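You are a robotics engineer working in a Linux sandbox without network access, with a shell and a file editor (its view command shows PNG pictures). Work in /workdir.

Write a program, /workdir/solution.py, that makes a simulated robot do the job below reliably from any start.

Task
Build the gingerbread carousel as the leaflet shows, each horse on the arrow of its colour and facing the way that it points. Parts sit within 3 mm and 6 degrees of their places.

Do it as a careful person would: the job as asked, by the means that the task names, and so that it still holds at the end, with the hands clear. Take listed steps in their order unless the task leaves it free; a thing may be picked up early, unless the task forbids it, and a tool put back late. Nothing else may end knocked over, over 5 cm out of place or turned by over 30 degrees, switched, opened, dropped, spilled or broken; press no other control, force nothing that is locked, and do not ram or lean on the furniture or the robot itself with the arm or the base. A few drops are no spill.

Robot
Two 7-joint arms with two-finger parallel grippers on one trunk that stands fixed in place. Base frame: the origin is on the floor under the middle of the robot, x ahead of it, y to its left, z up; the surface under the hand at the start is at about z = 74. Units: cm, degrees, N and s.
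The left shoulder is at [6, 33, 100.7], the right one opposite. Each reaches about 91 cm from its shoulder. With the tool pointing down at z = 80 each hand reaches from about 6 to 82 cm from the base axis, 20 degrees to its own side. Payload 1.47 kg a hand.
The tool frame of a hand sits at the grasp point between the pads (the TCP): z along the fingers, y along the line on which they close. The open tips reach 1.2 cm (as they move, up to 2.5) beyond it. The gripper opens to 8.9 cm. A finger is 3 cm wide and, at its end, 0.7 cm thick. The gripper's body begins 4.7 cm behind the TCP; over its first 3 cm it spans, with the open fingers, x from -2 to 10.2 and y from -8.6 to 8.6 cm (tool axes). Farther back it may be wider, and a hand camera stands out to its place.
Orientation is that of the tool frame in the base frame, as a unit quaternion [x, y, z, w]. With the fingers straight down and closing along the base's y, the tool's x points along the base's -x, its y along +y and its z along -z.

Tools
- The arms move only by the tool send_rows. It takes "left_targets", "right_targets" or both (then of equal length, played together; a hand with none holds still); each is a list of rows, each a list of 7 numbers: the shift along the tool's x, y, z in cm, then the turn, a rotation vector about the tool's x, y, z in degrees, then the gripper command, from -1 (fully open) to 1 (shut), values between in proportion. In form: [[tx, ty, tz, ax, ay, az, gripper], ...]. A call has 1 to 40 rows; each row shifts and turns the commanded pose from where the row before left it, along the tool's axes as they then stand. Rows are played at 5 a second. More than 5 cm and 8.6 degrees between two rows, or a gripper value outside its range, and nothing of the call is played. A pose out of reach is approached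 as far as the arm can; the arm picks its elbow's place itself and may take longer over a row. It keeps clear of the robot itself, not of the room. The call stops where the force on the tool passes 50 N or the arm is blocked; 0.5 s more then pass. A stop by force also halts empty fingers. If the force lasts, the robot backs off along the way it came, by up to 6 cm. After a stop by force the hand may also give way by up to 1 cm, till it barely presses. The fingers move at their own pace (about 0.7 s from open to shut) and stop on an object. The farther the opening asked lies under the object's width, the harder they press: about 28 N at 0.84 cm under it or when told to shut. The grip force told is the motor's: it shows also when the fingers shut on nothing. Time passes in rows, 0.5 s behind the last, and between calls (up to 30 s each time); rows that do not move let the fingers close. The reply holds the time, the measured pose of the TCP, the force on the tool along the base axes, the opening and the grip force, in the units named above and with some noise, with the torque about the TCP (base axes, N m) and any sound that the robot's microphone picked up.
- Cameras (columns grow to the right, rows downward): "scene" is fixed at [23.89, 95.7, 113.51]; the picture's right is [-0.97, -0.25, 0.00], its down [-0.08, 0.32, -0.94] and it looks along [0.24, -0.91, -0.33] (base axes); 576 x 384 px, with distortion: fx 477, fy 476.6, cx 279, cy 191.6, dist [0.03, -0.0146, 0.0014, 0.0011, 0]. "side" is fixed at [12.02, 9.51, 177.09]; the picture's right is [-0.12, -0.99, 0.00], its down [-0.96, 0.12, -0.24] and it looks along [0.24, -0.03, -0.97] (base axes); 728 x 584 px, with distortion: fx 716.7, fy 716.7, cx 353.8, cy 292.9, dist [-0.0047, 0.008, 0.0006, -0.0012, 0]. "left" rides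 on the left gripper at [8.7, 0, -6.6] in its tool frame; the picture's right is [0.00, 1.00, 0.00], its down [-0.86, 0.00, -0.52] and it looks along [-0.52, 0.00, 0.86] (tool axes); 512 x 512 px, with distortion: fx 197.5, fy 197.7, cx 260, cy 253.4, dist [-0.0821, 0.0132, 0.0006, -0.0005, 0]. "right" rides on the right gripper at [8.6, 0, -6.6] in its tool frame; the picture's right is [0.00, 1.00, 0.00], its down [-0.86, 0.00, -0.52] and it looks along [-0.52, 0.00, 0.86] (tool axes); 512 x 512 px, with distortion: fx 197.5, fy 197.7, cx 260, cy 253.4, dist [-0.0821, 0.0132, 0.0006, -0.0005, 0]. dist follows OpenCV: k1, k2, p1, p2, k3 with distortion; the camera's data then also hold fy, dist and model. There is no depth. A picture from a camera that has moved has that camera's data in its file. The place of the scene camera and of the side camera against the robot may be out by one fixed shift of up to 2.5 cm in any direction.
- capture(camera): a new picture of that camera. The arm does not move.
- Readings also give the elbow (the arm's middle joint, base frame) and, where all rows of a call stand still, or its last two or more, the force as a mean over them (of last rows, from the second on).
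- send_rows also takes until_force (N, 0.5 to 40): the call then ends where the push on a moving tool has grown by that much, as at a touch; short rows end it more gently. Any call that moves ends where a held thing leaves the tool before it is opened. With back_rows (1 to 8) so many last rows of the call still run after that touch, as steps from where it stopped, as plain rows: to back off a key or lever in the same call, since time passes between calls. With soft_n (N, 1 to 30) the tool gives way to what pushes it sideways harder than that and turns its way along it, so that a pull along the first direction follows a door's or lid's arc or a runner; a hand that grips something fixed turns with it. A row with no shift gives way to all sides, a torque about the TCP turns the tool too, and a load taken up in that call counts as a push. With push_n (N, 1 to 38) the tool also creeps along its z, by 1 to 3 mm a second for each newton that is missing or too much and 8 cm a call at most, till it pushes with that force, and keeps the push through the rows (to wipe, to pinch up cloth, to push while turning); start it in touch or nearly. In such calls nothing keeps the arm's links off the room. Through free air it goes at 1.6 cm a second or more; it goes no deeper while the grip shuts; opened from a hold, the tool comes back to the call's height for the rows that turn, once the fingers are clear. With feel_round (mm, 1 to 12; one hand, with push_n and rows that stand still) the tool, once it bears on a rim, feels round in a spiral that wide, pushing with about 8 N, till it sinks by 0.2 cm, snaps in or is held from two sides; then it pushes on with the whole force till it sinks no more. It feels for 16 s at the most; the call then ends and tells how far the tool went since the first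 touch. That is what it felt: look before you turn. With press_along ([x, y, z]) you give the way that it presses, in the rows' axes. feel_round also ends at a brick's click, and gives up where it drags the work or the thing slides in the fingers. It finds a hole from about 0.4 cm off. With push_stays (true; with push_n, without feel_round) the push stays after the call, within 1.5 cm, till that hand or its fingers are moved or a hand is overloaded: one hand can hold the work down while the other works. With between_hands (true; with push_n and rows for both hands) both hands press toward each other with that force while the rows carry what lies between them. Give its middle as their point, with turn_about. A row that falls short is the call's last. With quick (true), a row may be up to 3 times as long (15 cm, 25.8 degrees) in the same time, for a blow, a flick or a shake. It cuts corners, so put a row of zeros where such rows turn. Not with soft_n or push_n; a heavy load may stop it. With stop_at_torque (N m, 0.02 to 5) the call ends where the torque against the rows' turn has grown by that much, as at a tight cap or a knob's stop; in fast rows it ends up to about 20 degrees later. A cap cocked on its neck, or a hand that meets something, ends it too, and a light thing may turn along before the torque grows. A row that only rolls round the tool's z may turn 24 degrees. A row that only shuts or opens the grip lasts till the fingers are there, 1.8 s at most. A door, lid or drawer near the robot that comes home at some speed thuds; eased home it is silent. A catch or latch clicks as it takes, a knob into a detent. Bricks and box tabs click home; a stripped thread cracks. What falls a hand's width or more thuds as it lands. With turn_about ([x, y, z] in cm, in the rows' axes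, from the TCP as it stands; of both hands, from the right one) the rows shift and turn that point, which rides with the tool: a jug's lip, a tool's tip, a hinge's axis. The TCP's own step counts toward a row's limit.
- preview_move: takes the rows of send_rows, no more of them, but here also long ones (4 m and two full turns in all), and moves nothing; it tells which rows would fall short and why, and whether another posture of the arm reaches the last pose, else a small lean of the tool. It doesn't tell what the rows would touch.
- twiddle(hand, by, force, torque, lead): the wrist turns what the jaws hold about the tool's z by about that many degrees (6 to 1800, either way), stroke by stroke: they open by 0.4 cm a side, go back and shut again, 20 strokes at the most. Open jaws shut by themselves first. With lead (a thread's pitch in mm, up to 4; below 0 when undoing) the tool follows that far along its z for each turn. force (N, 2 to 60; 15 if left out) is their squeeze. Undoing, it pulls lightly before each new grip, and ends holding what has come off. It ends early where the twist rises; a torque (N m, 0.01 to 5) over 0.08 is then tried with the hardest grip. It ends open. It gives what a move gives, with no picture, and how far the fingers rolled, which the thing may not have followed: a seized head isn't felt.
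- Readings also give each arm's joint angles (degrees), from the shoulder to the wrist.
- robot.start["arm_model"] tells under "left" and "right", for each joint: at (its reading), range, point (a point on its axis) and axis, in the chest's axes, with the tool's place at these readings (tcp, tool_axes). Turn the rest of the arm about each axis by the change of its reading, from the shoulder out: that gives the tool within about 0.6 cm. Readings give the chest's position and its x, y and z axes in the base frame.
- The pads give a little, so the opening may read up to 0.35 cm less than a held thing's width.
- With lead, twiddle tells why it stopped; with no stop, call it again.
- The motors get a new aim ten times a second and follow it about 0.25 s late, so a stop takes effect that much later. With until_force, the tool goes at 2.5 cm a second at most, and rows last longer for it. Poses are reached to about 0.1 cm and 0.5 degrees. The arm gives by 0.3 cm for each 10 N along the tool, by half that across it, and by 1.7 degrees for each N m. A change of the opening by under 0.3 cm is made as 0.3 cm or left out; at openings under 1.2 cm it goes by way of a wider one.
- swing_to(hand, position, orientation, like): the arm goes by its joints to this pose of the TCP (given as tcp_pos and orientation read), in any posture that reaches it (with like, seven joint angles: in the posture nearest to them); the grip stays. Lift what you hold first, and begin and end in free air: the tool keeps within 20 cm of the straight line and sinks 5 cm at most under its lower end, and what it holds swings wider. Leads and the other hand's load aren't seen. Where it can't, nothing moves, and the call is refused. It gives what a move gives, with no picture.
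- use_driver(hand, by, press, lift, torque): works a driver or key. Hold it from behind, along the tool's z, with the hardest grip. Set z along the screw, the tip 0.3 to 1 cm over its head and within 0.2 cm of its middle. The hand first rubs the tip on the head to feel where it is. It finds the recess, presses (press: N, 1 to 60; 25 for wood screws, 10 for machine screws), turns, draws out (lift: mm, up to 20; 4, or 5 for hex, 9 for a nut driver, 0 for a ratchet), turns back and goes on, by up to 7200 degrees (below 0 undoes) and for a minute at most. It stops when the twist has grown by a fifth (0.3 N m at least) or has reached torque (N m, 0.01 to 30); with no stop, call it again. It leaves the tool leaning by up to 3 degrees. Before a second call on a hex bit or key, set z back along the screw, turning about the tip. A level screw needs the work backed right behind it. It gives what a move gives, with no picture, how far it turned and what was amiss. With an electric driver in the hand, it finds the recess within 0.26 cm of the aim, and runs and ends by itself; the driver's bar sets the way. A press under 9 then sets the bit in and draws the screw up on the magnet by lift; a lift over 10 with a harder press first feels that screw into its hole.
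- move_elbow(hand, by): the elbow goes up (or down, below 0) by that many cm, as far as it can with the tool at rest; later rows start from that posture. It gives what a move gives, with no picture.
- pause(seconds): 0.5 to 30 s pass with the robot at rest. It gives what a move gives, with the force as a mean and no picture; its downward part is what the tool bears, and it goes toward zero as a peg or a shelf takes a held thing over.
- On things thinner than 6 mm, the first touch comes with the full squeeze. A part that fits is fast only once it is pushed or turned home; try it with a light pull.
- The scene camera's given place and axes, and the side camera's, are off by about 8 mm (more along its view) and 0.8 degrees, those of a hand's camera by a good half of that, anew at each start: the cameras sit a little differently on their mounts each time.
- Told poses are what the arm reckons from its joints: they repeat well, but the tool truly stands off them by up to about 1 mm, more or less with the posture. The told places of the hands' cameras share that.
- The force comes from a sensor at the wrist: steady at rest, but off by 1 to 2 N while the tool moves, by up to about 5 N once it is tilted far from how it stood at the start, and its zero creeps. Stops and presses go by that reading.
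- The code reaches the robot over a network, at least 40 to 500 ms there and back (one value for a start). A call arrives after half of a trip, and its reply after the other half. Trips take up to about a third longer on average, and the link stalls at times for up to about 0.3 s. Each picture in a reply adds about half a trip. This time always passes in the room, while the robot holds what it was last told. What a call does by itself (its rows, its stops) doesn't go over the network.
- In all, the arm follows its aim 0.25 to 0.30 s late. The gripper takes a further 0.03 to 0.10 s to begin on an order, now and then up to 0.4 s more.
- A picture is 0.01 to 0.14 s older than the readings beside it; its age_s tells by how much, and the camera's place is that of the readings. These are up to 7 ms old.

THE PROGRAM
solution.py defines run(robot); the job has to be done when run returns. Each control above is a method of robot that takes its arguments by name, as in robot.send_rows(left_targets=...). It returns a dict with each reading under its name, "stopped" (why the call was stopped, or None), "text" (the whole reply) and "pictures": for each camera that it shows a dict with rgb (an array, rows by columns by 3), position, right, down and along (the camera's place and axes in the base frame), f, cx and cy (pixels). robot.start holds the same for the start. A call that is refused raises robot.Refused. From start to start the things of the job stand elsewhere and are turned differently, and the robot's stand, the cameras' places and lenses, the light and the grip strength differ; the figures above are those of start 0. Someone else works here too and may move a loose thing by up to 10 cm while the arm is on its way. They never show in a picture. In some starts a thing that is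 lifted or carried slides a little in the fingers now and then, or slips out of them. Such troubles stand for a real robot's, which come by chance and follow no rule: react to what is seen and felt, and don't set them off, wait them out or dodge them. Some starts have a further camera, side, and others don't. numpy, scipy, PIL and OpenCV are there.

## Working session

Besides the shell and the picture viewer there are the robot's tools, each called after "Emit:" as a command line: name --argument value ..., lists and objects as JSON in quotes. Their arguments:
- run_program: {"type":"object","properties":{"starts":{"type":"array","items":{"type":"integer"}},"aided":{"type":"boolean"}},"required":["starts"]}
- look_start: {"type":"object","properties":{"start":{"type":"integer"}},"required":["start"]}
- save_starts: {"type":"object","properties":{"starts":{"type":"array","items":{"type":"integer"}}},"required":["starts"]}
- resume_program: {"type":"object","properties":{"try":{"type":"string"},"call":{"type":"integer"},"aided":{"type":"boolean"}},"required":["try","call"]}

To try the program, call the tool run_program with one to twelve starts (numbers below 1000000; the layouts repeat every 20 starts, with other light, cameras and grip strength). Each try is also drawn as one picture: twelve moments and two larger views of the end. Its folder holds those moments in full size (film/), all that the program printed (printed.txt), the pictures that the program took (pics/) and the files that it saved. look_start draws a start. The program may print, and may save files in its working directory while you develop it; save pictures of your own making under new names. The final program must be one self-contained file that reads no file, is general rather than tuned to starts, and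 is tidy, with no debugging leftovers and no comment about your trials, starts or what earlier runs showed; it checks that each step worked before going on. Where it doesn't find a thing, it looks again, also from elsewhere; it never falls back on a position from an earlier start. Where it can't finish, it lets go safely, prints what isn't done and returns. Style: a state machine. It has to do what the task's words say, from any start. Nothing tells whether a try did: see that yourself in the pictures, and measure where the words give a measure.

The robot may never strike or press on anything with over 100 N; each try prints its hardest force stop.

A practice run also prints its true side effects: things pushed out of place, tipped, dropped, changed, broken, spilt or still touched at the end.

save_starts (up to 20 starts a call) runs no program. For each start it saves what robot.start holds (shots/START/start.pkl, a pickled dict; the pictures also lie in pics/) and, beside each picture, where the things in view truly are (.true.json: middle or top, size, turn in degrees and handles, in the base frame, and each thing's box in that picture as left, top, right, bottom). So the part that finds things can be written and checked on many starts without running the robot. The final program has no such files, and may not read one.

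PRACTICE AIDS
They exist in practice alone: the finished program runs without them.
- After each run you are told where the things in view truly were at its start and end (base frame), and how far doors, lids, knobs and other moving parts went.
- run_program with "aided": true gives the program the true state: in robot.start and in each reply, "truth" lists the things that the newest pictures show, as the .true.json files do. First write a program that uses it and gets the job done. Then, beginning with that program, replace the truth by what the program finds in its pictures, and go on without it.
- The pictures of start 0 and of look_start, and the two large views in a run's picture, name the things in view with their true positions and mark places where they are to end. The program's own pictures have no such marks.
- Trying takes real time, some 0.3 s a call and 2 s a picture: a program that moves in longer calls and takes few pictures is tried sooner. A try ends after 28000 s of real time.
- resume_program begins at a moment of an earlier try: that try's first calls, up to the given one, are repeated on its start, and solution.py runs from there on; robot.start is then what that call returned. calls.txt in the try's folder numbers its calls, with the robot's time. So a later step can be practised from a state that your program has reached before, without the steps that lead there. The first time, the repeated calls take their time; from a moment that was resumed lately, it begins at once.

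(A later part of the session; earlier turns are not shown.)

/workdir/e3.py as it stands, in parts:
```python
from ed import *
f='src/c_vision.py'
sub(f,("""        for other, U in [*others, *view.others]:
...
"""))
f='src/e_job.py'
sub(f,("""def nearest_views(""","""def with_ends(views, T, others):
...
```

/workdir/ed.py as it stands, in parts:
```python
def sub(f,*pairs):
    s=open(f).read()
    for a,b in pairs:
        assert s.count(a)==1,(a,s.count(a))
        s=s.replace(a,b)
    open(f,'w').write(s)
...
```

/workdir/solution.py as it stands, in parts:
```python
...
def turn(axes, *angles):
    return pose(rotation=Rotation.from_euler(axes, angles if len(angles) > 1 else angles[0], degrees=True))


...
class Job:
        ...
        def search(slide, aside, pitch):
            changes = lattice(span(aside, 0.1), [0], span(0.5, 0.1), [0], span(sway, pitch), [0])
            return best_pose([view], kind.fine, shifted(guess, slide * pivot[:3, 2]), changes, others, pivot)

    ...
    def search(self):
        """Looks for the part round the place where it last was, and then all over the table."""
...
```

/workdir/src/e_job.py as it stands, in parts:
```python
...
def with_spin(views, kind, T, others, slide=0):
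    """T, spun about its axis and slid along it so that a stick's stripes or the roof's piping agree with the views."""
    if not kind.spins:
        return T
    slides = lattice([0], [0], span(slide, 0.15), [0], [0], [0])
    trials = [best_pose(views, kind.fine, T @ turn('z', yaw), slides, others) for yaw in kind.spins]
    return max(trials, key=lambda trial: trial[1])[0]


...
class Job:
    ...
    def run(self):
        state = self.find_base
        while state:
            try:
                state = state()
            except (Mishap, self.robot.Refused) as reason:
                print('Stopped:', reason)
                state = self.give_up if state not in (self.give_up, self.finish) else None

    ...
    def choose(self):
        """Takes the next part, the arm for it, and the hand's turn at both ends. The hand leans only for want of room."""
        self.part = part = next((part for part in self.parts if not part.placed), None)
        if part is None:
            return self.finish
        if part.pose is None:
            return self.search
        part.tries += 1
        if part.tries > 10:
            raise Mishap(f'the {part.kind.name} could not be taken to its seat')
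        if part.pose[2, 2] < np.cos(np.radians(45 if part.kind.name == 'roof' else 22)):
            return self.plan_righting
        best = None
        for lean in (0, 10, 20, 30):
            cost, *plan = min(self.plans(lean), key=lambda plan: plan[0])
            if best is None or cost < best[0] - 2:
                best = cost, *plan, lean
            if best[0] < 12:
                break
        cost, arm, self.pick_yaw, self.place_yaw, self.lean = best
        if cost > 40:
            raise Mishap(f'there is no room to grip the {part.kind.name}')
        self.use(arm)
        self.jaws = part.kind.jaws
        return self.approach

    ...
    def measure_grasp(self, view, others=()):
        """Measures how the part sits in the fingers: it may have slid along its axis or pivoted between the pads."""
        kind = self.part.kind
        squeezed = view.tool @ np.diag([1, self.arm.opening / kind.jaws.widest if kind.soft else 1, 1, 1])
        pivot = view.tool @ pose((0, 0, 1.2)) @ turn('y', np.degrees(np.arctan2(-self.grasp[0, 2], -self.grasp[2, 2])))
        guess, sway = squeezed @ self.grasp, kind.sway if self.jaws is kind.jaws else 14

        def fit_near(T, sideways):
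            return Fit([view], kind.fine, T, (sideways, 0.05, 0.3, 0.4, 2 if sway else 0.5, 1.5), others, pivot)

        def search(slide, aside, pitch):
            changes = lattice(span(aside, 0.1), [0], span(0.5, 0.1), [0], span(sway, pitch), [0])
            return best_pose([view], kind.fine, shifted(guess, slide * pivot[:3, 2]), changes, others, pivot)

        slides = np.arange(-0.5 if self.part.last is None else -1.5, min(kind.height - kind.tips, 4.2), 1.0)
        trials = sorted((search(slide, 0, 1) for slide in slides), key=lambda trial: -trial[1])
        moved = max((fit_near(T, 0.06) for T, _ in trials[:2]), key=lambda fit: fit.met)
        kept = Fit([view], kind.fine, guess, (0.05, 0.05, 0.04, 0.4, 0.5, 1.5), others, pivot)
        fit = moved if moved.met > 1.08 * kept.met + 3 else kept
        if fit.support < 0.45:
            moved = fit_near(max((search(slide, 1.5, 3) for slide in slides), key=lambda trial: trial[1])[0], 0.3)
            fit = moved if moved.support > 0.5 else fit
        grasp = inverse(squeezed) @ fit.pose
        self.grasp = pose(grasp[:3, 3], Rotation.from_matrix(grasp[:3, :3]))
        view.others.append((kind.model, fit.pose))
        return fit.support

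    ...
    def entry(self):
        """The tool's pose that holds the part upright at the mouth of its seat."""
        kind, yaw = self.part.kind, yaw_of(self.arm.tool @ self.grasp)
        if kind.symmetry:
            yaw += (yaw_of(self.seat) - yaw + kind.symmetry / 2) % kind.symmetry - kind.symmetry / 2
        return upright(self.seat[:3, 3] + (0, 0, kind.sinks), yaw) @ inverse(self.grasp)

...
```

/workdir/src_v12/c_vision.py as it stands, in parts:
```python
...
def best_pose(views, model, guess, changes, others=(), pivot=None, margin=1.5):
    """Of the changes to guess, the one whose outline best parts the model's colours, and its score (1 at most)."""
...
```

View /workdir/v/a.png

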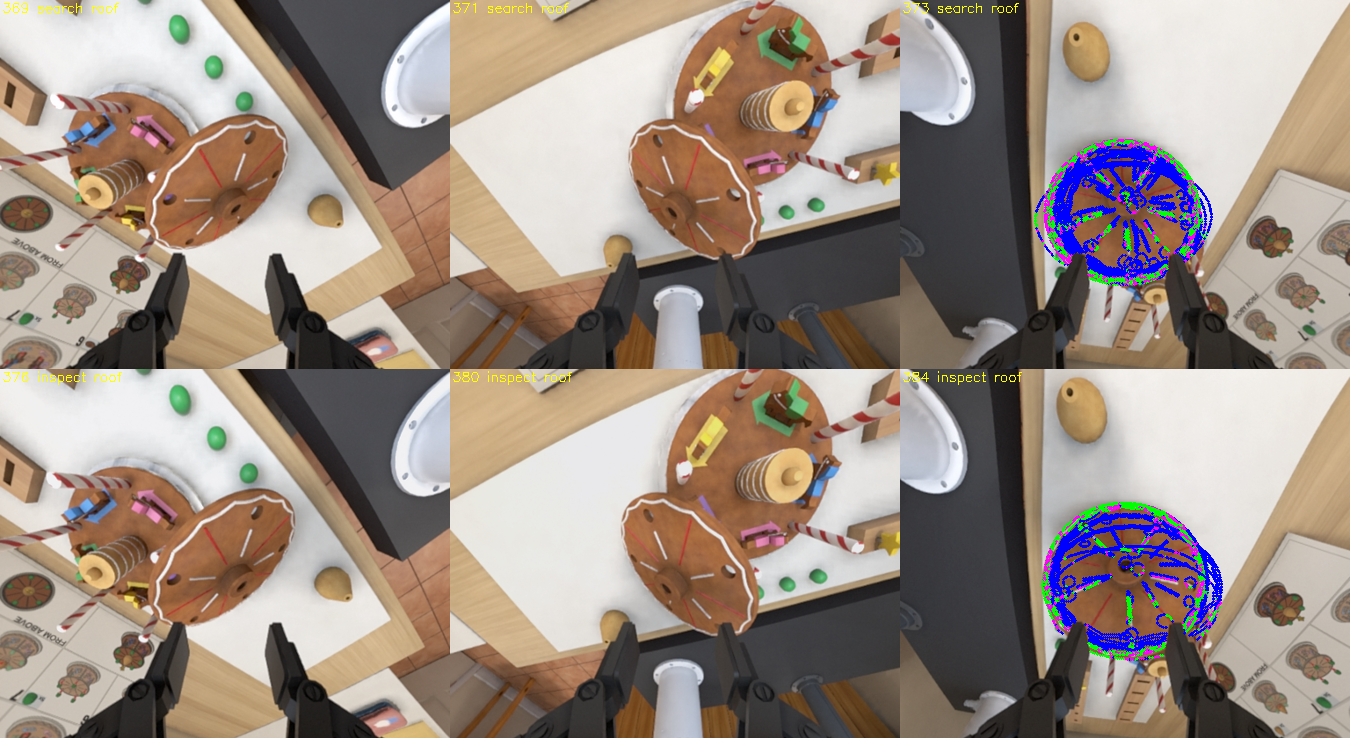

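```bash
cd /workdir; mv extra.py extra_last.py; cp -r src src_v13; cat src/*.py > solution.py; cat > a.py <<'E'
import ast,re,collections
s=open('solution.py').read(); t=ast.parse(s)
defs=set()
for n in ast.walk(t):
    if isinstance(n,(ast.FunctionDef,ast.ClassDef)): defs.add(n.name)
    if isinstance(n,ast.Name) and isinstance(n.ctx,ast.Store): defs.add(n.id)
    if isinstance(n,ast.Attribute) and isinstance(n.ctx,ast.Store): defs.add(n.attr)
    if isinstance(n,ast.alias): defs.add(n.asname or n.name)
loads=collections.Counter([n.id for n in ast.walk(t) if isinstance(n,ast.Name) and isinstance(n.ctx,ast.Load)]+[n.attr for n in ast.walk(t) if isinstance(n,ast.Attribute) and isinstance(n.ctx,ast.Load)])
print('unused',[d for d in defs if not loads[d]])
for f in ast.walk(t):
    if isinstance(f,ast.FunctionDef):
        st={n.id for n in ast.walk(f) if isinstance(n,ast.Name) and isinstance(n.ctx,ast.Store)}|{a.arg for a in f.args.args}
        ld={n.id for n in ast.walk(f) if isinstance(n,ast.Name) and isinstance(n.ctx,ast.Load)}
        if st-ld-{'_','self'}: print(f.name,st-ld)
print(len(s.split('\n')),max(map(len,s.split('\n'))),sum(len(l)>130 for l in s.split('\n')))
print([l for l in s.split('\n') if re.search(r'open\(|pickle|truth|trial\b|debug|start \d',l)])
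E
python a.py
```

```text
unused ['__init__', '_']
1743 139 16
['    slack says how far (cm, degrees) the truth may lie from the guess, along and about the axes of', '    return max(trials, key=lambda trial: trial[1])[0]', '        trials = sorted((search(slide, 0, 1) for slide in slides), key=lambda trial: -trial[1])', '            moved = fit_near(max((search(slide, 1.5, 3) for slide in slides), key=lambda trial: trial[1])[0], 0.3)']
```

```bash
cd /workdir; cat > b.py <<'E'
from ed import *
sub('src/c_vision.py',("the truth may lie from the guess","the real pose may lie from the guess"))
f='src/e_job.py'
sub(f,
("""    trials = [best_pose(views, kind.fine, T @ turn('z', yaw), slides, others) for yaw in kind.spins]
    return max(trials, key=lambda trial: trial[1])[0]
""","""    return max((best_pose(views, kind.fine, T @ turn('z', yaw), slides, others) for yaw in kind.spins), key=lambda entry: entry[1])[0]
"""),
("trials = sorted((search(slide, 0, 1) for slide in slides), key=lambda trial: -trial[1])","guesses = sorted((search(slide, 0, 1) for slide in slides), key=lambda entry: -entry[1])"),
("for T, _ in trials[:2])","for T, _ in guesses[:2])"),
("key=lambda trial: trial[1])[0], 0.3)","key=lambda entry: entry[1])[0], 0.3)"),
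("except (Mishap, self.robot.Refused) as reason:","except (Mishap, self.robot.Refused, np.linalg.LinAlgError) as reason:"),
("""        if part is None:
            return self.finish
""","""        if part is None:
            print('The carousel is built.')
            return self.finish
"""))
E
python b.py; cat src/*.py > solution.py; python a.py; cp solution.py final_candidate_1.py; sed -n '/^def with_spin/,/^def with_ends/p' solution.py
```

```text
unused ['_', '__init__']
1743 139 17
[]
def with_spin(views, kind, T, others, slide=0):
    """T, spun about its axis and slid along it so that a stick's stripes or the roof's piping agree with the views."""
    if not kind.spins:
        return T
    slides = lattice([0], [0], span(slide, 0.15), [0], [0], [0])
    return max((best_pose(views, kind.fine, T @ turn('z', yaw), slides, others) for yaw in kind.spins), key=lambda entry: entry[1])[0]


def with_ends(views, T, others):
```

Emit:
run_program --starts '[88,89,90,91,92,93,94,95,96,97,98,99]'

```text
start 88: the program ran to its end; ended at 1105 s after 479 calls; force stops 0; side effects: none; picture: runs/042_start88/film.png
truly, at the start (base frame, cm): gingerbread base middle [43.4, 2.8, 76.9], turned -91.0 degrees; pink gingerbread horse middle [46.0, -30.5, 79.0], turned 179.0 degrees; blue gingerbread horse middle [46.1, -14.9, 79.0], turned -1.0 degrees; green gingerbread horse middle [45.9, -35.7, 79.0], turned -1.0 degrees; yellow gingerbread horse middle [46.1, -20.1, 79.0], turned 179.0 degrees; purple gingerbread horse middle [46.0, -25.3, 79.0], turned -1.0 degrees; wafer column middle [29.1, 19.5, 80.8], turned -91.0 degrees; candy stick middle [31.6, -18.7, 82.6], turned -91.0 degrees; gumdrop middle [26.8, 13.4, 76.5], turned -91.0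 degrees; candy stick middle [31.5, -23.3, 82.6], turned -91.0 degrees; gumdrop middle [26.7, 8.2, 76.5], turned -91.0 degrees; candy stick middle [31.5, -27.9, 82.6], turned -91.0 degrees; gumdrop middle [26.7, 3.0, 76.5], turned -91.0 degrees; candy stick middle [31.4, -32.5, 82.6], turned -91.0 degrees; gumdrop middle [26.6, -2.2, 76.5], turned -91.0 degrees; candy stick middle [31.4, -37.1, 82.6], turned -91.0 degrees
truly, at the end (base frame, cm): gingerbread base middle [43.4, 2.8, 76.9], turned -91.0 degrees; pink gingerbread horse middle [37.0, 2.9, 79.8], turned -91.0 degrees; blue gingerbread horse middle [41.3, -3.3, 79.8], turned -18.0 degrees; green gingerbread horse middle [48.5, -1.1, 79.8], turned 53.0 degrees; yellow gingerbread horse middle [48.6, 6.5, 79.8], turned 125.0 degrees; purple gingerbread horse middle [41.5, 8.9, 79.8], turned -162.0 degrees; wafer column middle [43.4, 2.8, 82.2], turned -105.0 degrees; candy stick middle [45.9, 10.2, 82.6], turned -61.0 degrees; gumdrop middle [45.7, -4.7, 88.3], turned -63.0 degrees; candy stick middle [37.1, 7.4, 82.6], turned -90.0 degrees; gumdrop middle [37.2, 7.4, 88.3], turned -30.0 degrees; candy stick middle [51.2, 2.7, 82.6], turned -67.0 degrees; gumdrop middle [51.2, 2.7, 88.3], turned 59.0 degrees; candy stick middle [37.0, -1.7, 82.6], turned -90.0 degrees; gumdrop middle [45.9, 10.2, 88.3], turned -47.0 degrees; candy stick middle [45.7, -4.7, 82.6], turned -46.0 degrees
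The stick has left the fingers.
The carousel is built.

start 89: the program ran to its end; ended at 838 s after 453 calls; force stops 0; side effects: none; picture: runs/042_start89/film.png
truly, at the start (base frame, cm): gingerbread base middle [41.8, 1.8, 76.9], turned -90.0 degrees; pink gingerbread horse middle [44.9, -31.4, 79.0], turned -180.0 degrees; blue gingerbread horse middle [44.9, -15.8, 79.0], turned 0.0 degrees; green gingerbread horse middle [44.9, -36.6, 79.0], turned 0.0 degrees; yellow gingerbread horse middle [44.9, -21.0, 79.0], turned -180.0 degrees; purple gingerbread horse middle [44.9, -26.2, 79.0], turned 0.0 degrees; wafer column middle [27.3, 18.2, 80.8], turned -90.0 degrees; candy stick middle [30.4, -19.8, 82.6], turned -90.0 degrees; gumdrop middle [25.1, 12.1, 76.5], turned -90.0 degrees; candy stick middle [30.4, -24.4, 82.6], turned -90.0 degrees; gumdrop middle [25.1, 6.9, 76.5], turned -90.0 degrees; candy stick middle [30.4, -29.0, 82.6], turned -90.0 degrees; gumdrop middle [25.1, 1.7, 76.5], turned -90.0 degrees; candy stick middle [30.4, -33.6, 82.6], turned -90.0 degrees; gumdrop middle [25.2, -3.5, 76.5], turned -90.0 degrees; candy stick middle [30.4, -38.2, 82.6], turned -90.0 degrees
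truly, at the end (base frame, cm): gingerbread base middle [41.8, 1.8, 76.9], turned -90.0 degrees; pink gingerbread horse middle [35.5, 1.7, 79.8], turned -89.0 degrees; blue gingerbread horse middle [39.9, -4.3, 79.8], turned -18.0 degrees; green gingerbread horse middle [47.0, -1.9, 79.8], turned 54.0 degrees; yellow gingerbread horse middle [47.0, 5.6, 79.8], turned 127.0 degrees; purple gingerbread horse middle [39.8, 7.9, 79.8], turned -161.0 degrees; wafer column middle [41.8, 1.8, 82.2], turned -104.0 degrees; candy stick middle [44.2, 9.2, 82.6], turned -60.0 degrees; gumdrop middle [44.3, -5.6, 88.3], turned -61.0 degrees; candy stick middle [35.5, 6.3, 82.6], turned -75.0 degrees; gumdrop middle [35.6, 6.3, 88.3], turned -29.0 degrees; candy stick middle [49.7, 1.8, 82.6], turned -90.0 degrees; gumdrop middle [49.7, 1.8, 88.3], turned 60.0 degrees; candy stick middle [35.5, -2.8, 82.6], turned 0.0 degrees; gumdrop middle [44.2, 9.3, 88.3], turned -47.0 degrees; candy stick middle [44.3, -5.7, 82.6], turned -44.0 degrees
The carousel is built.

start 90: the program ran to its end; ended at 883 s after 438 calls; force stops 0; side effects: none; picture: runs/042_start90/film.png
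truly, at the start (base frame, cm): gingerbread base middle [47.3, 4.0, 76.9], turned -90.0 degrees; pink gingerbread horse middle [50.6, -29.2, 79.0], turned -180.0 degrees; blue gingerbread horse middle [50.4, -13.6, 79.0], turned 0.0 degrees; green gingerbread horse middle [50.6, -34.4, 79.0], turned 0.0 degrees; yellow gingerbread horse middle [50.5, -18.8, 79.0], turned -180.0 degrees; purple gingerbread horse middle [50.5, -24.0, 79.0], turned 0.0 degrees; wafer column middle [32.7, 20.4, 80.8], turned -90.0 degrees; candy stick middle [36.0, -17.7, 82.6], turned -90.0 degrees; gumdrop middle [30.5, 14.3, 76.5], turned -90.0 degrees; candy stick middle [36.0, -22.3, 82.6], turned -90.0 degrees; gumdrop middle [30.6, 9.1, 76.5], turned -90.0 degrees; candy stick middle [36.0, -26.9, 82.6], turned -90.0 degrees; gumdrop middle [30.6, 3.9, 76.5], turned -90.0 degrees; candy stick middle [36.1, -31.5, 82.6], turned -90.0 degrees; gumdrop middle [30.6, -1.3, 76.5], turned -90.0 degrees; candy stick middle [36.1, -36.1, 82.6], turned -90.0 degrees
truly, at the end (base frame, cm): gingerbread base middle [47.3, 4.0, 76.9], turned -90.0 degrees; pink gingerbread horse middle [40.9, 3.9, 79.8], turned -89.0 degrees; blue gingerbread horse middle [45.3, -2.1, 79.8], turned -18.0 degrees; green gingerbread horse middle [52.5, 0.2, 79.8], turned 55.0 degrees; yellow gingerbread horse middle [52.4, 7.8, 79.8], turned 127.0 degrees; purple gingerbread horse middle [45.3, 10.1, 79.8], turned -161.0 degrees; wafer column middle [47.3, 4.0, 82.2], turned -89.0 degrees; candy stick middle [49.7, 11.4, 82.6], turned -59.0 degrees; gumdrop middle [41.0, -0.6, 88.3], turned -61.0 degrees; candy stick middle [41.0, 8.5, 82.6], turned -90.0 degrees; gumdrop middle [49.7, 11.4, 88.3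], turned -13.0 degrees; candy stick middle [55.1, 4.1, 82.6], turned -104.0 degrees; gumdrop middle [55.1, 4.1, 88.3], turned 61.0 degrees; candy stick middle [41.0, -0.6, 82.6], turned -90.0 degrees; gumdrop middle [41.0, 8.5, 88.3], turned -46.0 degrees; candy stick middle [49.8, -3.5, 82.6], turned -60.0 degrees
The carousel is built.

start 91: the program ran to its end; ended at 859 s after 446 calls; force stops 0; side effects: none; picture: runs/042_start91/film.png
truly, at the start (base frame, cm): gingerbread base middle [42.8, 14.6, 76.9], turned -90.0 degrees; pink gingerbread horse middle [45.6, -18.6, 79.0], turned 180.0 degrees; blue gingerbread horse middle [45.7, -3.0, 79.0], turned 0.0 degrees; green gingerbread horse middle [45.5, -23.8, 79.0], turned 0.0 degrees; yellow gingerbread horse middle [45.6, -8.2, 79.0], turned 180.0 degrees; purple gingerbread horse middle [45.6, -13.4, 79.0], turned 0.0 degrees; wafer column middle [28.4, 31.2, 80.8], turned -90.0 degrees; candy stick middle [31.2, -6.9, 82.6], turned -90.0 degrees; gumdrop middle [26.2, 25.1, 76.5], turned -90.0 degrees; candy stick middle [31.1, -11.5, 82.6], turned -90.0 degrees; gumdrop middle [26.1, 19.9, 76.5], turned -90.0 degrees; candy stick middle [31.1, -16.1, 82.6], turned -90.0 degrees; gumdrop middle [26.1, 14.7, 76.5], turned -90.0 degrees; candy stick middle [31.1, -20.7, 82.6], turned -90.0 degrees; gumdrop middle [26.1, 9.5, 76.5], turned -90.0 degrees; candy stick middle [31.0, -25.3, 82.6], turned -90.0 degrees
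truly, at the end (base frame, cm): gingerbread base middle [42.8, 14.6, 76.9], turned -90.0 degrees; pink gingerbread horse middle [36.4, 14.6, 79.8], turned -90.0 degrees; blue gingerbread horse middle [40.8, 8.5, 79.8], turned -18.0 degrees; green gingerbread horse middle [48.0, 10.8, 79.8], turned 53.0 degrees; yellow gingerbread horse middle [48.0, 18.3, 79.8], turned 126.0 degrees; purple gingerbread horse middle [40.9, 20.7, 79.8], turned -162.0 degrees; wafer column middle [42.8, 14.6, 82.2], turned -120.0 degrees; candy stick middle [45.2, 22.0, 82.6], turned -45.0 degrees; gumdrop middle [45.2, 7.1, 88.3], turned -138.0 degrees; candy stick middle [36.5, 19.3, 82.6], turned -60.0 degrees; gumdrop middle [36.4, 19.3, 88.3], turned -14.0 degrees; candy stick middle [50.6, 14.6, 82.6], turned -61.0 degrees; gumdrop middle [50.7, 14.6, 88.3], turned 74.0 degrees; candy stick middle [36.5, 10.1, 82.6], turned -75.0 degrees; gumdrop middle [45.3, 22.0, 88.3], turned -33.0 degrees; candy stick middle [45.2, 7.2, 82.6], turned -60.0 degrees
The carousel is built.

start 92: the program ran to its end; ended at 630 s after 301 calls; force stops 0; side effects: none; picture: runs/042_start92/film.png
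truly, at the start (base frame, cm): gingerbread base middle [43.4, 7.9, 76.9], turned -90.0 degrees; pink gingerbread horse middle [46.5, -25.3, 79.0], turned -180.0 degrees; blue gingerbread horse middle [46.5, -9.7, 79.0], turned 0.0 degrees; green gingerbread horse middle [46.5, -30.5, 79.0], turned 0.0 degrees; yellow gingerbread horse middle [46.5, -14.9, 79.0], turned -180.0 degrees; purple gingerbread horse middle [46.5, -20.1, 79.0], turned 0.0 degrees; wafer column middle [28.9, 24.4, 80.8], turned -90.0 degrees; candy stick middle [32.0, -13.7, 82.6], turned -90.0 degrees; gumdrop middle [26.7, 18.3, 76.5], turned -90.0 degrees; candy stick middle [32.0, -18.3, 82.6], turned -90.0 degrees; gumdrop middle [26.7, 13.1, 76.5], turned -90.0 degrees; candy stick middle [32.0, -22.9, 82.6], turned -90.0 degrees; gumdrop middle [26.7, 7.9, 76.5], turned -90.0 degrees; candy stick middle [32.0, -27.5, 82.6], turned -90.0 degrees; gumdrop middle [26.7, 2.7, 76.5], turned -90.0 degrees; candy stick middle [32.0, -32.1, 82.6], turned -90.0 degrees
truly, at the end (base frame, cm): gingerbread base middle [43.4, 7.9, 76.9], turned -90.0 degrees; pink gingerbread horse middle [37.0, 7.9, 79.8], turned -90.0 degrees; blue gingerbread horse middle [41.4, 1.9, 79.8], turned -17.0 degrees; green gingerbread horse middle [48.6, 4.2, 79.8], turned 54.0 degrees; yellow gingerbread horse middle [48.6, 11.7, 79.8], turned 126.0 degrees; purple gingerbread horse middle [41.4, 14.0, 79.8], turned -162.0 degrees; wafer column middle [43.4, 7.9, 82.2], turned -105.0 degrees; candy stick middle [45.8, 15.4, 82.6], turned -60.0 degrees; gumdrop middle [26.7, 18.3, 76.5], turned -90.0 degrees; candy stick middle [37.1, 12.5, 82.6], turned -60.0 degrees; gumdrop middle [26.7, 13.1, 76.5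], turned -90.0 degrees; candy stick middle [51.2, 7.9, 82.6], turned -90.0 degrees; gumdrop middle [26.7, 7.9, 76.5], turned -90.0 degrees; candy stick middle [37.2, 3.3, 82.6], turned -90.0 degrees; gumdrop middle [26.7, 2.7, 76.5], turned -90.0 degrees; candy stick middle [45.8, 0.5, 82.6], turned -45.0 degrees
The roof has left the fingers.
Stopped: the roof lies where it cannot be picked up
Not done: roof, gumdrop, gumdrop, gumdrop, gumdrop, gumdrop, cone, star

start 93: the program ran to its end; ended at 845 s after 448 calls; force stops 0; side effects: none; picture: runs/042_start93/film.png
truly, at the start (base frame, cm): gingerbread base middle [43.1, 11.7, 76.9], turned -90.0 degrees; pink gingerbread horse middle [46.4, -21.4, 79.0], turned -180.0 degrees; blue gingerbread horse middle [46.3, -5.8, 79.0], turned 0.0 degrees; green gingerbread horse middle [46.4, -26.6, 79.0], turned 0.0 degrees; yellow gingerbread horse middle [46.3, -11.0, 79.0], turned -180.0 degrees; purple gingerbread horse middle [46.3, -16.2, 79.0], turned 0.0 degrees; wafer column middle [28.5, 28.1, 80.8], turned -90.0 degrees; candy stick middle [31.8, -10.0, 82.6], turned -90.0 degrees; gumdrop middle [26.3, 22.0, 76.5], turned -90.0 degrees; candy stick middle [31.8, -14.6, 82.6], turned -90.0 degrees; gumdrop middle [26.4, 16.8, 76.5], turned -90.0 degrees; candy stick middle [31.9, -19.2, 82.6], turned -90.0 degrees; gumdrop middle [26.4, 11.6, 76.5], turned -90.0 degrees; candy stick middle [31.9, -23.8, 82.6], turned -90.0 degrees; gumdrop middle [26.5, 6.4, 76.5], turned -90.0 degrees; candy stick middle [31.9, -28.4, 82.6], turned -90.0 degrees
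truly, at the end (base frame, cm): gingerbread base middle [43.1, 11.7, 76.9], turned -90.0 degrees; pink gingerbread horse middle [36.7, 11.7, 79.8], turned -90.0 degrees; blue gingerbread horse middle [41.2, 5.7, 79.8], turned -17.0 degrees; green gingerbread horse middle [48.3, 8.0, 79.8], turned 54.0 degrees; yellow gingerbread horse middle [48.3, 15.5, 79.8], turned 126.0 degrees; purple gingerbread horse middle [41.1, 17.8, 79.8], turned -162.0 degrees; wafer column middle [43.1, 11.7, 82.2], turned -106.0 degrees; candy stick middle [45.5, 19.1, 82.6], turned -44.0 degrees; gumdrop middle [36.9, 7.0, 88.3], turned -110.0 degrees; candy stick middle [36.8, 16.3, 82.6], turned -59.0 degrees; gumdrop middle [45.5, 19.2, 88.3], turned 2.0 degrees; candy stick middle [50.9, 11.8, 82.6], turned -60.0 degrees; gumdrop middle [51.0, 11.8, 88.3], turned 60.0 degrees; candy stick middle [36.9, 7.1, 82.6], turned -75.0 degrees; gumdrop middle [36.7, 16.3, 88.3], turned -47.0 degrees; candy stick middle [45.6, 4.3, 82.6], turned -60.0 degrees
The carousel is built.

start 94: the program ran to its end; ended at 820 s after 441 calls; force stops 0; side effects: none; picture: runs/042_start94/film.png
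truly, at the start (base frame, cm): gingerbread base middle [42.8, 7.7, 76.9], turned -90.0 degrees; pink gingerbread horse middle [45.6, -25.5, 79.0], turned 180.0 degrees; blue gingerbread horse middle [45.7, -9.9, 79.0], turned 0.0 degrees; green gingerbread horse middle [45.6, -30.7, 79.0], turned 0.0 degrees; yellow gingerbread horse middle [45.7, -15.1, 79.0], turned 180.0 degrees; purple gingerbread horse middle [45.7, -20.3, 79.0], turned 0.0 degrees; wafer column middle [28.3, 24.3, 80.8], turned -90.0 degrees; candy stick middle [31.2, -13.8, 82.6], turned -90.0 degrees; gumdrop middle [26.1, 18.2, 76.5], turned -90.0 degrees; candy stick middle [31.2, -18.4, 82.6], turned -90.0 degrees; gumdrop middle [26.1, 13.0, 76.5], turned -90.0 degrees; candy stick middle [31.2, -23.0, 82.6], turned -90.0 degrees; gumdrop middle [26.1, 7.8, 76.5], turned -90.0 degrees; candy stick middle [31.1, -27.6, 82.6], turned -90.0 degrees; gumdrop middle [26.1, 2.6, 76.5], turned -90.0 degrees; candy stick middle [31.1, -32.2, 82.6], turned -90.0 degrees
truly, at the end (base frame, cm): gingerbread base middle [42.8, 7.7, 76.9], turned -90.0 degrees; pink gingerbread horse middle [36.4, 7.8, 79.8], turned -90.0 degrees; blue gingerbread horse middle [40.8, 1.7, 79.8], turned -18.0 degrees; green gingerbread horse middle [47.9, 3.9, 79.8], turned 54.0 degrees; yellow gingerbread horse middle [48.0, 11.5, 79.8], turned 126.0 degrees; purple gingerbread horse middle [40.8, 13.9, 79.8], turned -162.0 degrees; wafer column middle [42.8, 7.8, 82.2], turned -106.0 degrees; candy stick middle [45.2, 15.2, 82.6], turned -60.0 degrees; gumdrop middle [36.5, 3.2, 88.3], turned -63.0 degrees; candy stick middle [36.4, 12.4, 82.6], turned -61.0 degrees; gumdrop middle [45.2, 15.2, 88.3],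 turned -30.0 degrees; candy stick middle [50.5, 7.7, 82.6], turned -90.0 degrees; gumdrop middle [50.5, 7.7, 88.3], turned 89.0 degrees; candy stick middle [36.5, 3.2, 82.6], turned -90.0 degrees; gumdrop middle [36.4, 12.4, 88.3], turned -46.0 degrees; candy stick middle [45.2, 0.3, 82.6], turned -46.0 degrees
The carousel is built.

start 95: the program ran to its end; ended at 919 s after 451 calls; force stops 0; side effects: none; picture: runs/042_start95/film.png
truly, at the start (base frame, cm): gingerbread base middle [43.1, 13.9, 76.9], turned -89.0 degrees; pink gingerbread horse middle [46.7, -19.3, 79.0], turned -179.0 degrees; blue gingerbread horse middle [46.4, -3.7, 79.0], turned 1.0 degrees; green gingerbread horse middle [46.8, -24.5, 79.0], turned 1.0 degrees; yellow gingerbread horse middle [46.5, -8.9, 79.0], turned -179.0 degrees; purple gingerbread horse middle [46.6, -14.1, 79.0], turned 1.0 degrees; wafer column middle [28.3, 30.1, 80.8], turned -89.0 degrees; candy stick middle [32.0, -7.9, 82.6], turned -89.0 degrees; gumdrop middle [26.2, 24.0, 76.5], turned -89.0 degrees; candy stick middle [32.1, -12.5, 82.6], turned -89.0 degrees; gumdrop middle [26.3, 18.8, 76.5], turned -89.0 degrees; candy stick middle [32.2, -17.1, 82.6], turned -89.0 degrees; gumdrop middle [26.4, 13.6, 76.5], turned -89.0 degrees; candy stick middle [32.3, -21.7, 82.6], turned -89.0 degrees; gumdrop middle [26.5, 8.4, 76.5], turned -89.0 degrees; candy stick middle [32.4, -26.3, 82.6], turned -89.0 degrees
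truly, at the end (base frame, cm): gingerbread base middle [43.1, 13.9, 76.9], turned -89.0 degrees; pink gingerbread horse middle [36.7, 13.8, 79.8], turned -89.0 degrees; blue gingerbread horse middle [41.3, 7.7, 79.8], turned -17.0 degrees; green gingerbread horse middle [48.3, 10.2, 79.8], turned 55.0 degrees; yellow gingerbread horse middle [48.2, 17.7, 79.8], turned 127.0 degrees; purple gingerbread horse middle [41.0, 19.9, 79.8], turned -160.0 degrees; wafer column middle [43.1, 13.9, 82.2], turned -119.0 degrees; candy stick middle [45.4, 21.3, 82.6], turned -44.0 degrees; gumdrop middle [45.7, 6.4, 88.3], turned -136.0 degrees; candy stick middle [36.7, 18.3, 82.6], turned -59.0 degrees; gumdrop middle [36.8, 18.3, 88.3], turned -12.0 degrees; candy stick middle [50.9, 14.0, 82.6], turned -59.0 degrees; gumdrop middle [50.9, 14.0, 88.3], turned 61.0 degrees; candy stick middle [36.9, 9.2, 82.6], turned -74.0 degrees; gumdrop middle [45.5, 21.3, 88.3], turned -32.0 degrees; candy stick middle [45.7, 6.5, 82.6], turned -59.0 degrees
The carousel is built.

start 96: the program ran to its end; ended at 910 s after 433 calls; force stops 0; side effects: none; picture: runs/042_start96/film.png
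truly, at the start (base frame, cm): gingerbread base middle [42.7, 6.1, 76.9], turned -89.0 degrees; pink gingerbread horse middle [46.1, -27.1, 79.0], turned -179.0 degrees; blue gingerbread horse middle [45.9, -11.5, 79.0], turned 1.0 degrees; green gingerbread horse middle [46.2, -32.3, 79.0], turned 1.0 degrees; yellow gingerbread horse middle [46.0, -16.7, 79.0], turned -179.0 degrees; purple gingerbread horse middle [46.0, -21.9, 79.0], turned 1.0 degrees; wafer column middle [28.0, 22.4, 80.8], turned -89.0 degrees; candy stick middle [31.5, -15.7, 82.6], turned -89.0 degrees; gumdrop middle [25.9, 16.3, 76.5], turned -89.0 degrees; candy stick middle [31.5, -20.3, 82.6], turned -89.0 degrees; gumdrop middle [25.9, 11.1, 76.5], turned -89.0 degrees; candy stick middle [31.6, -24.9, 82.6], turned -89.0 degrees; gumdrop middle [26.0, 5.9, 76.5], turned -89.0 degrees; candy stick middle [31.6, -29.5, 82.6], turned -89.0 degrees; gumdrop middle [26.1, 0.7, 76.5], turned -89.0 degrees; candy stick middle [31.7, -34.1, 82.6], turned -89.0 degrees
truly, at the end (base frame, cm): gingerbread base middle [42.7, 6.1, 76.9], turned -89.0 degrees; pink gingerbread horse middle [36.3, 6.0, 79.8], turned -90.0 degrees; blue gingerbread horse middle [40.7, 0.0, 79.8], turned -17.0 degrees; green gingerbread horse middle [48.0, 2.4, 79.8], turned 55.0 degrees; yellow gingerbread horse middle [47.8, 9.9, 79.8], turned 127.0 degrees; purple gingerbread horse middle [40.7, 12.2, 79.8], turned -161.0 degrees; wafer column middle [42.7, 6.1, 82.2], turned -88.0 degrees; candy stick middle [45.0, 13.5, 82.6], turned -58.0 degrees; gumdrop middle [36.4, 1.4, 88.3], turned -61.0 degrees; candy stick middle [36.3, 10.6, 82.6], turned -74.0 degrees; gumdrop middle [45.0, 13.5, 88.3],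 turned -13.0 degrees; candy stick middle [50.5, 6.2, 82.6], turned -89.0 degrees; gumdrop middle [50.5, 6.1, 88.3], turned 61.0 degrees; candy stick middle [36.5, 1.4, 82.6], turned -89.0 degrees; gumdrop middle [36.4, 10.6, 88.3], turned -59.0 degrees; candy stick middle [45.2, -1.3, 82.6], turned -44.0 degrees
The carousel is built.

start 97: the program ran to its end; ended at 889 s after 467 calls; force stops 0; side effects: none; picture: runs/042_start97/film.png
truly, at the start (base frame, cm): gingerbread base middle [43.5, 3.7, 76.9], turned -90.0 degrees; pink gingerbread horse middle [46.7, -29.4, 79.0], turned -180.0 degrees; blue gingerbread horse middle [46.6, -13.8, 79.0], turned 0.0 degrees; green gingerbread horse middle [46.7, -34.6, 79.0], turned 0.0 degrees; yellow gingerbread horse middle [46.6, -19.0, 79.0], turned -180.0 degrees; purple gingerbread horse middle [46.6, -24.2, 79.0], turned 0.0 degrees; wafer column middle [28.9, 20.2, 80.8], turned -90.0 degrees; candy stick middle [32.1, -17.9, 82.6], turned -90.0 degrees; gumdrop middle [26.7, 14.0, 76.5], turned -90.0 degrees; candy stick middle [32.1, -22.5, 82.6], turned -90.0 degrees; gumdrop middle [26.7, 8.8, 76.5], turned -90.0 degrees; candy stick middle [32.2, -27.1, 82.6], turned -90.0 degrees; gumdrop middle [26.8, 3.6, 76.5], turned -90.0 degrees; candy stick middle [32.2, -31.7, 82.6], turned -90.0 degrees; gumdrop middle [26.8, -1.6, 76.5], turned -90.0 degrees; candy stick middle [32.2, -36.3, 82.6], turned -90.0 degrees
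truly, at the end (base frame, cm): gingerbread base middle [43.5, 3.7, 76.9], turned -90.0 degrees; pink gingerbread horse middle [37.1, 3.7, 79.8], turned -90.0 degrees; blue gingerbread horse middle [41.6, -2.4, 79.8], turned -17.0 degrees; green gingerbread horse middle [48.7, 0.0, 79.8], turned 54.0 degrees; yellow gingerbread horse middle [48.6, 7.6, 79.8], turned 126.0 degrees; purple gingerbread horse middle [41.5, 9.8, 79.8], turned -162.0 degrees; wafer column middle [43.4, 3.7, 82.2], turned -89.0 degrees; candy stick middle [45.8, 11.2, 82.6], turned -59.0 degrees; gumdrop middle [46.0, -3.7, 88.3], turned -61.0 degrees; candy stick middle [37.1, 8.3, 82.6], turned -75.0 degrees; gumdrop middle [37.2, 8.2, 88.3], turned -30.0 degrees; candy stick middle [51.3, 3.8, 82.6], turned -90.0 degrees; gumdrop middle [51.4, 3.7, 88.3], turned 60.0 degrees; candy stick middle [37.2, -0.9, 82.6], turned -90.0 degrees; gumdrop middle [45.9, 11.2, 88.3], turned -46.0 degrees; candy stick middle [45.9, -3.6, 82.6], turned -60.0 degrees
The carousel is built.

start 98: the program ran to its end; ended at 910 s after 461 calls; force stops 0; side effects: none; picture: runs/042_start98/film.png
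truly, at the start (base frame, cm): gingerbread base middle [43.2, 12.4, 76.9], turned -90.0 degrees; pink gingerbread horse middle [45.9, -20.8, 79.0], turned 180.0 degrees; blue gingerbread horse middle [46.1, -5.2, 79.0], turned 0.0 degrees; green gingerbread horse middle [45.9, -26.0, 79.0], turned 0.0 degrees; yellow gingerbread horse middle [46.0, -10.4, 79.0], turned 180.0 degrees; purple gingerbread horse middle [46.0, -15.6, 79.0], turned 0.0 degrees; wafer column middle [28.9, 29.0, 80.8], turned -90.0 degrees; candy stick middle [31.5, -9.1, 82.6], turned -90.0 degrees; gumdrop middle [26.6, 22.9, 76.5], turned -90.0 degrees; candy stick middle [31.5, -13.7, 82.6], turned -90.0 degrees; gumdrop middle [26.6, 17.7, 76.5], turned -90.0 degrees; candy stick middle [31.4, -18.3, 82.6], turned -90.0 degrees; gumdrop middle [26.5, 12.5, 76.5], turned -90.0 degrees; candy stick middle [31.4, -22.9, 82.6], turned -90.0 degrees; gumdrop middle [26.5, 7.3, 76.5], turned -90.0 degrees; candy stick middle [31.4, -27.5, 82.6], turned -90.0 degrees
truly, at the end (base frame, cm): gingerbread base middle [43.2, 12.4, 76.9], turned -90.0 degrees; pink gingerbread horse middle [36.8, 12.4, 79.8], turned -90.0 degrees; blue gingerbread horse middle [41.2, 6.3, 79.8], turned -18.0 degrees; green gingerbread horse middle [48.3, 8.6, 79.8], turned 54.0 degrees; yellow gingerbread horse middle [48.4, 16.1, 79.8], turned 126.0 degrees; purple gingerbread horse middle [41.3, 18.4, 79.8], turned -162.0 degrees; wafer column middle [43.3, 12.3, 82.2], turned -105.0 degrees; candy stick middle [45.7, 19.8, 82.6], turned -46.0 degrees; gumdrop middle [45.6, 4.8, 88.3], turned -137.0 degrees; candy stick middle [36.9, 17.1, 82.6], turned -60.0 degrees; gumdrop middle [36.8, 17.1, 88.3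], turned -13.0 degrees; candy stick middle [51.0, 12.3, 82.6], turned -61.0 degrees; gumdrop middle [51.1, 12.2, 88.3], turned 59.0 degrees; candy stick middle [36.9, 7.8, 82.6], turned -75.0 degrees; gumdrop middle [45.7, 19.8, 88.3], turned -32.0 degrees; candy stick middle [45.6, 4.9, 82.6], turned -60.0 degrees
The carousel is built.

start 99: the program ran to its end; ended at 855 s after 466 calls; force stops 0; side effects: none; picture: runs/042_start99/film.png
truly, at the start (base frame, cm): gingerbread base middle [43.4, -7.1, 76.9], turned -90.0 degrees; pink gingerbread horse middle [46.3, -40.3, 79.0], turned 180.0 degrees; blue gingerbread horse middle [46.3, -24.7, 79.0], turned 0.0 degrees; green gingerbread horse middle [46.2, -45.5, 79.0], turned 0.0 degrees; yellow gingerbread horse middle [46.3, -29.9, 79.0], turned 180.0 degrees; purple gingerbread horse middle [46.3, -35.1, 79.0], turned 0.0 degrees; wafer column middle [28.9, 9.5, 80.8], turned -90.0 degrees; candy stick middle [31.8, -28.7, 82.6], turned -90.0 degrees; gumdrop middle [26.7, 3.4, 76.5], turned -90.0 degrees; candy stick middle [31.8, -33.3, 82.6], turned -90.0 degrees; gumdrop middle [26.7, -1.8, 76.5], turned -90.0 degrees; candy stick middle [31.8, -37.9, 82.6], turned -90.0 degrees; gumdrop middle [26.7, -7.0, 76.5], turned -90.0 degrees; candy stick middle [31.8, -42.5, 82.6], turned -90.0 degrees; gumdrop middle [26.6, -12.2, 76.5], turned -90.0 degrees; candy stick middle [31.7, -47.1, 82.6], turned -90.0 degrees
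truly, at the end (base frame, cm): gingerbread base middle [43.4, -7.1, 76.9], turned -90.0 degrees; pink gingerbread horse middle [37.0, -7.1, 79.8], turned -90.0 degrees; blue gingerbread horse middle [41.4, -13.2, 79.8], turned -17.0 degrees; green gingerbread horse middle [48.5, -10.9, 79.8], turned 54.0 degrees; yellow gingerbread horse middle [48.6, -3.3, 79.8], turned 127.0 degrees; purple gingerbread horse middle [41.4, -1.0, 79.8], turned -162.0 degrees; wafer column middle [43.4, -7.0, 82.2], turned -120.0 degrees; candy stick middle [45.8, 0.3, 82.6], turned -91.0 degrees; gumdrop middle [45.8, -14.5, 88.3], turned -121.0 degrees; candy stick middle [37.1, -2.5, 82.6], turned -1.0 degrees; gumdrop middle [45.8, 0.3, 88.3], turned -105.0 degrees; candy stick middle [51.1, -7.1, 82.6], turned -16.0 degrees; gumdrop middle [51.2, -7.1, 88.3], turned 120.0 degrees; candy stick middle [37.0, -11.6, 82.6], turned -15.0 degrees; gumdrop middle [37.2, -2.4, 88.3], turned -135.0 degrees; candy stick middle [45.8, -14.5, 82.6], turned -30.0 degrees
The carousel is built.
```

```bash
cd /workdir; ls runs/042_start92 runs/042_start92/pics | head -20; ls runs/042_start92/pics | tail -16; tail -32 runs/042_start92/calls.txt | cut -c1-170; python -c "
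from PIL import Image; print(Image.open('runs/042_start92/film.png').size)"
```

```text
runs/042_start92:
calls.txt
film
film.png
pics
printed.txt
solution.py

runs/042_start92/pics:
000_left.json
000_left.png
000_right.json
000_right.png
000_scene.json
000_scene.png
000_side.json
000_side.png
004_right.json
004_right.png
006_right.json
315_left.json
315_left.png
321_left.json
321_left.png
326_left.json
326_left.png
328_left.json
328_left.png
330_left.json
330_left.png
334_left.json
334_left.png
338_left.json
338_left.png
342_left.json
342_left.png
270 520.3 s swing_to
271 521.7 s swing_to
272 521.8 s capture
273 525.2 s send_rows
274 525.2 s capture
275 529.4 s send_rows
276 530.4 s send_rows
277 531.8 s send_rows
278 534.4 s send_rows
279 534.4 s capture
280 540.6 s send_rows
281 542.0 s send_rows
282 543.2 s send_rows
283 546.2 s swing_to
284 546.3 s capture
285 549.5 s swing_to
286 549.6 s capture
287 552.9 s swing_to
288 552.9 s capture
289 577.1 s swing_to
290 579.3 s send_rows
291 579.4 s capture
292 581.2 s send_rows
293 584.4 s swing_to
294 586.6 s send_rows
295 586.6 s capture
296 588.5 s send_rows
297 591.7 s swing_to
298 593.9 s send_rows
299 593.9 s capture
300 625.8 s send_rows
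301 629.6 s swing_to
(1280, 1000)
```

View /workdir/runs/042_start92/film.png

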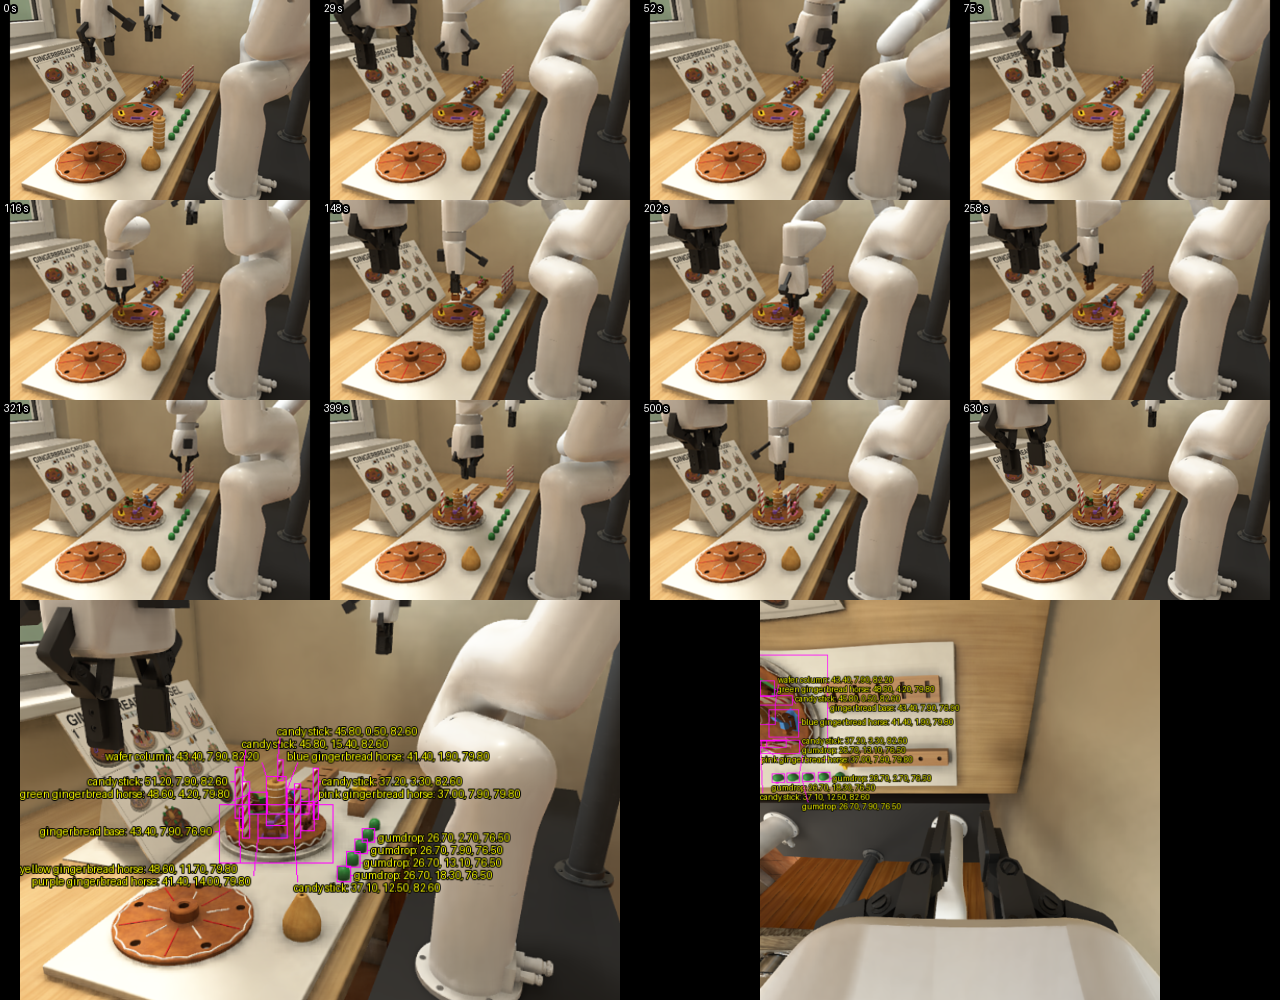

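```bash
cd /workdir; grep -n "left the tool\|heard" runs/0{2,3}*/trace.txt | grep -v "^runs/03[2457]\|^runs/038" | sed 's/  */ /g' | cut -c1-175 | head; cat runs/042_start92/pics/342_left.json | head -c 700; echo; ls runs/042_start92/pics | grep png | tr '\n' ' ' | tail -c 300; grep -c . runs/042_start88/calls.txt
```

```text
runs/024_start23/trace.txt:757:#458 t826.3 [sink star] send_rows left 9 {'until_force': 3} [43.38, 17.64, 98.07] e(0.05 -0.02 1.16) m(0.06 0.16 -0.58) F[0.4, -0.1, -0.5] o0.8 
runs/028_start1/trace.txt:183:#196 t376.3 [carry star] send_rows right 1 [48.52, 23.57, 91.52] e(0.00 0.02 0.06) F[-0.1, 0.4, 0.3] o1.97 g0.1 ['heard: thud']
runs/031_start26/trace.txt:485:#286 t709.5 [take roof] send_rows left 2 [49.03, 37.91, 78.63] e(0.06 0.04 0.07) F[-1.1, -0.8, 2.7] o3.92 g2.7 stopped in row 2 (left hand): the
runs/033_start42/trace.txt:151:#96 t248.1 [carry pink horse] send_rows right 24 [45.35, 1.63, 90.81] e(3.11 -11.07 -0.01) F[0.0, -0.2, 0.1] o0.88 g0.1 ['heard: thud']
runs/033_start42/trace.txt:467:#269 t686.3 [carry stick] send_rows right 23 [40.89, -1.46, 96.42] e(-1.52 -9.62 -0.00) F[0.2, -0.4, 0.6] o0.84 g0.1 ['heard: thud']
runs/033_start43/trace.txt:347:#215 t501.2 [carry stick] send_rows left 18 [33.99, 0.5, 101.18] e(-11.78 -24.04 0.06) F[0.5, 0.3, 0.6] o0.82 g0.0 ['heard: thud']
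runs/033_start44/trace.txt:318:#224 t623.7 [search green horse] swing_to right 0 [56.87, -35.51, 95.83] e(0.02 0.01 -0.01) F[0.5, -0.7, 1.4] o2.0 g0.0 stopped (right hand): th
runs/033_start44/trace.txt:571:#368 t1009.6 [carry stick] send_rows right 28 [54.64, -8.16, 96.36] e(-1.47 -3.62 0.02) F[0.1, -0.5, 1.2] o0.72 g0.1 ['heard: thud']
runs/033_start45/trace.txt:188:#117 t264.8 [carry blue horse] send_rows right 17 [48.25, 0.03, 90.81] e(1.83 -4.36 -0.00) F[0.1, -0.1, 0.2] o0.88 g0.0 ['heard: thud']
runs/033_start45/trace.txt:364:#271 t879.4 [approach green horse] send_rows right 4 [51.15, -27.95, 88.72] e(0.00 0.03 -7.20) F[-0.3, -0.6, 0.6] o1.96 g0.0 stopped in row 1 (r
{"position": [38.64, 44.74, 90.34], "right": [0.7994, 0.6008, 0.002], "down": [0.5138, -0.6854, 0.5159], "along": [0.3113, -0.4115, -0.8566], "f": 197.5, "cx": 260.0, "cy": 253.4, "fy": 197.7, "dist": [-0.0821, 0.0132, 0.0006, -0.0005, 0], "model": "radial", "age_s": 0.022}
 259_right.png 263_right.png 267_right.png 270_right.png 272_right.png 279_right.png 283_right.png 288_right.png 291_right.png 293_right.png 300_right.png 305_right.png 309_right.png 313_left.png 315_left.png 321_left.png 326_left.png 328_left.png 330_left.png 334_left.png 338_left.png 342_left.png 479
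```

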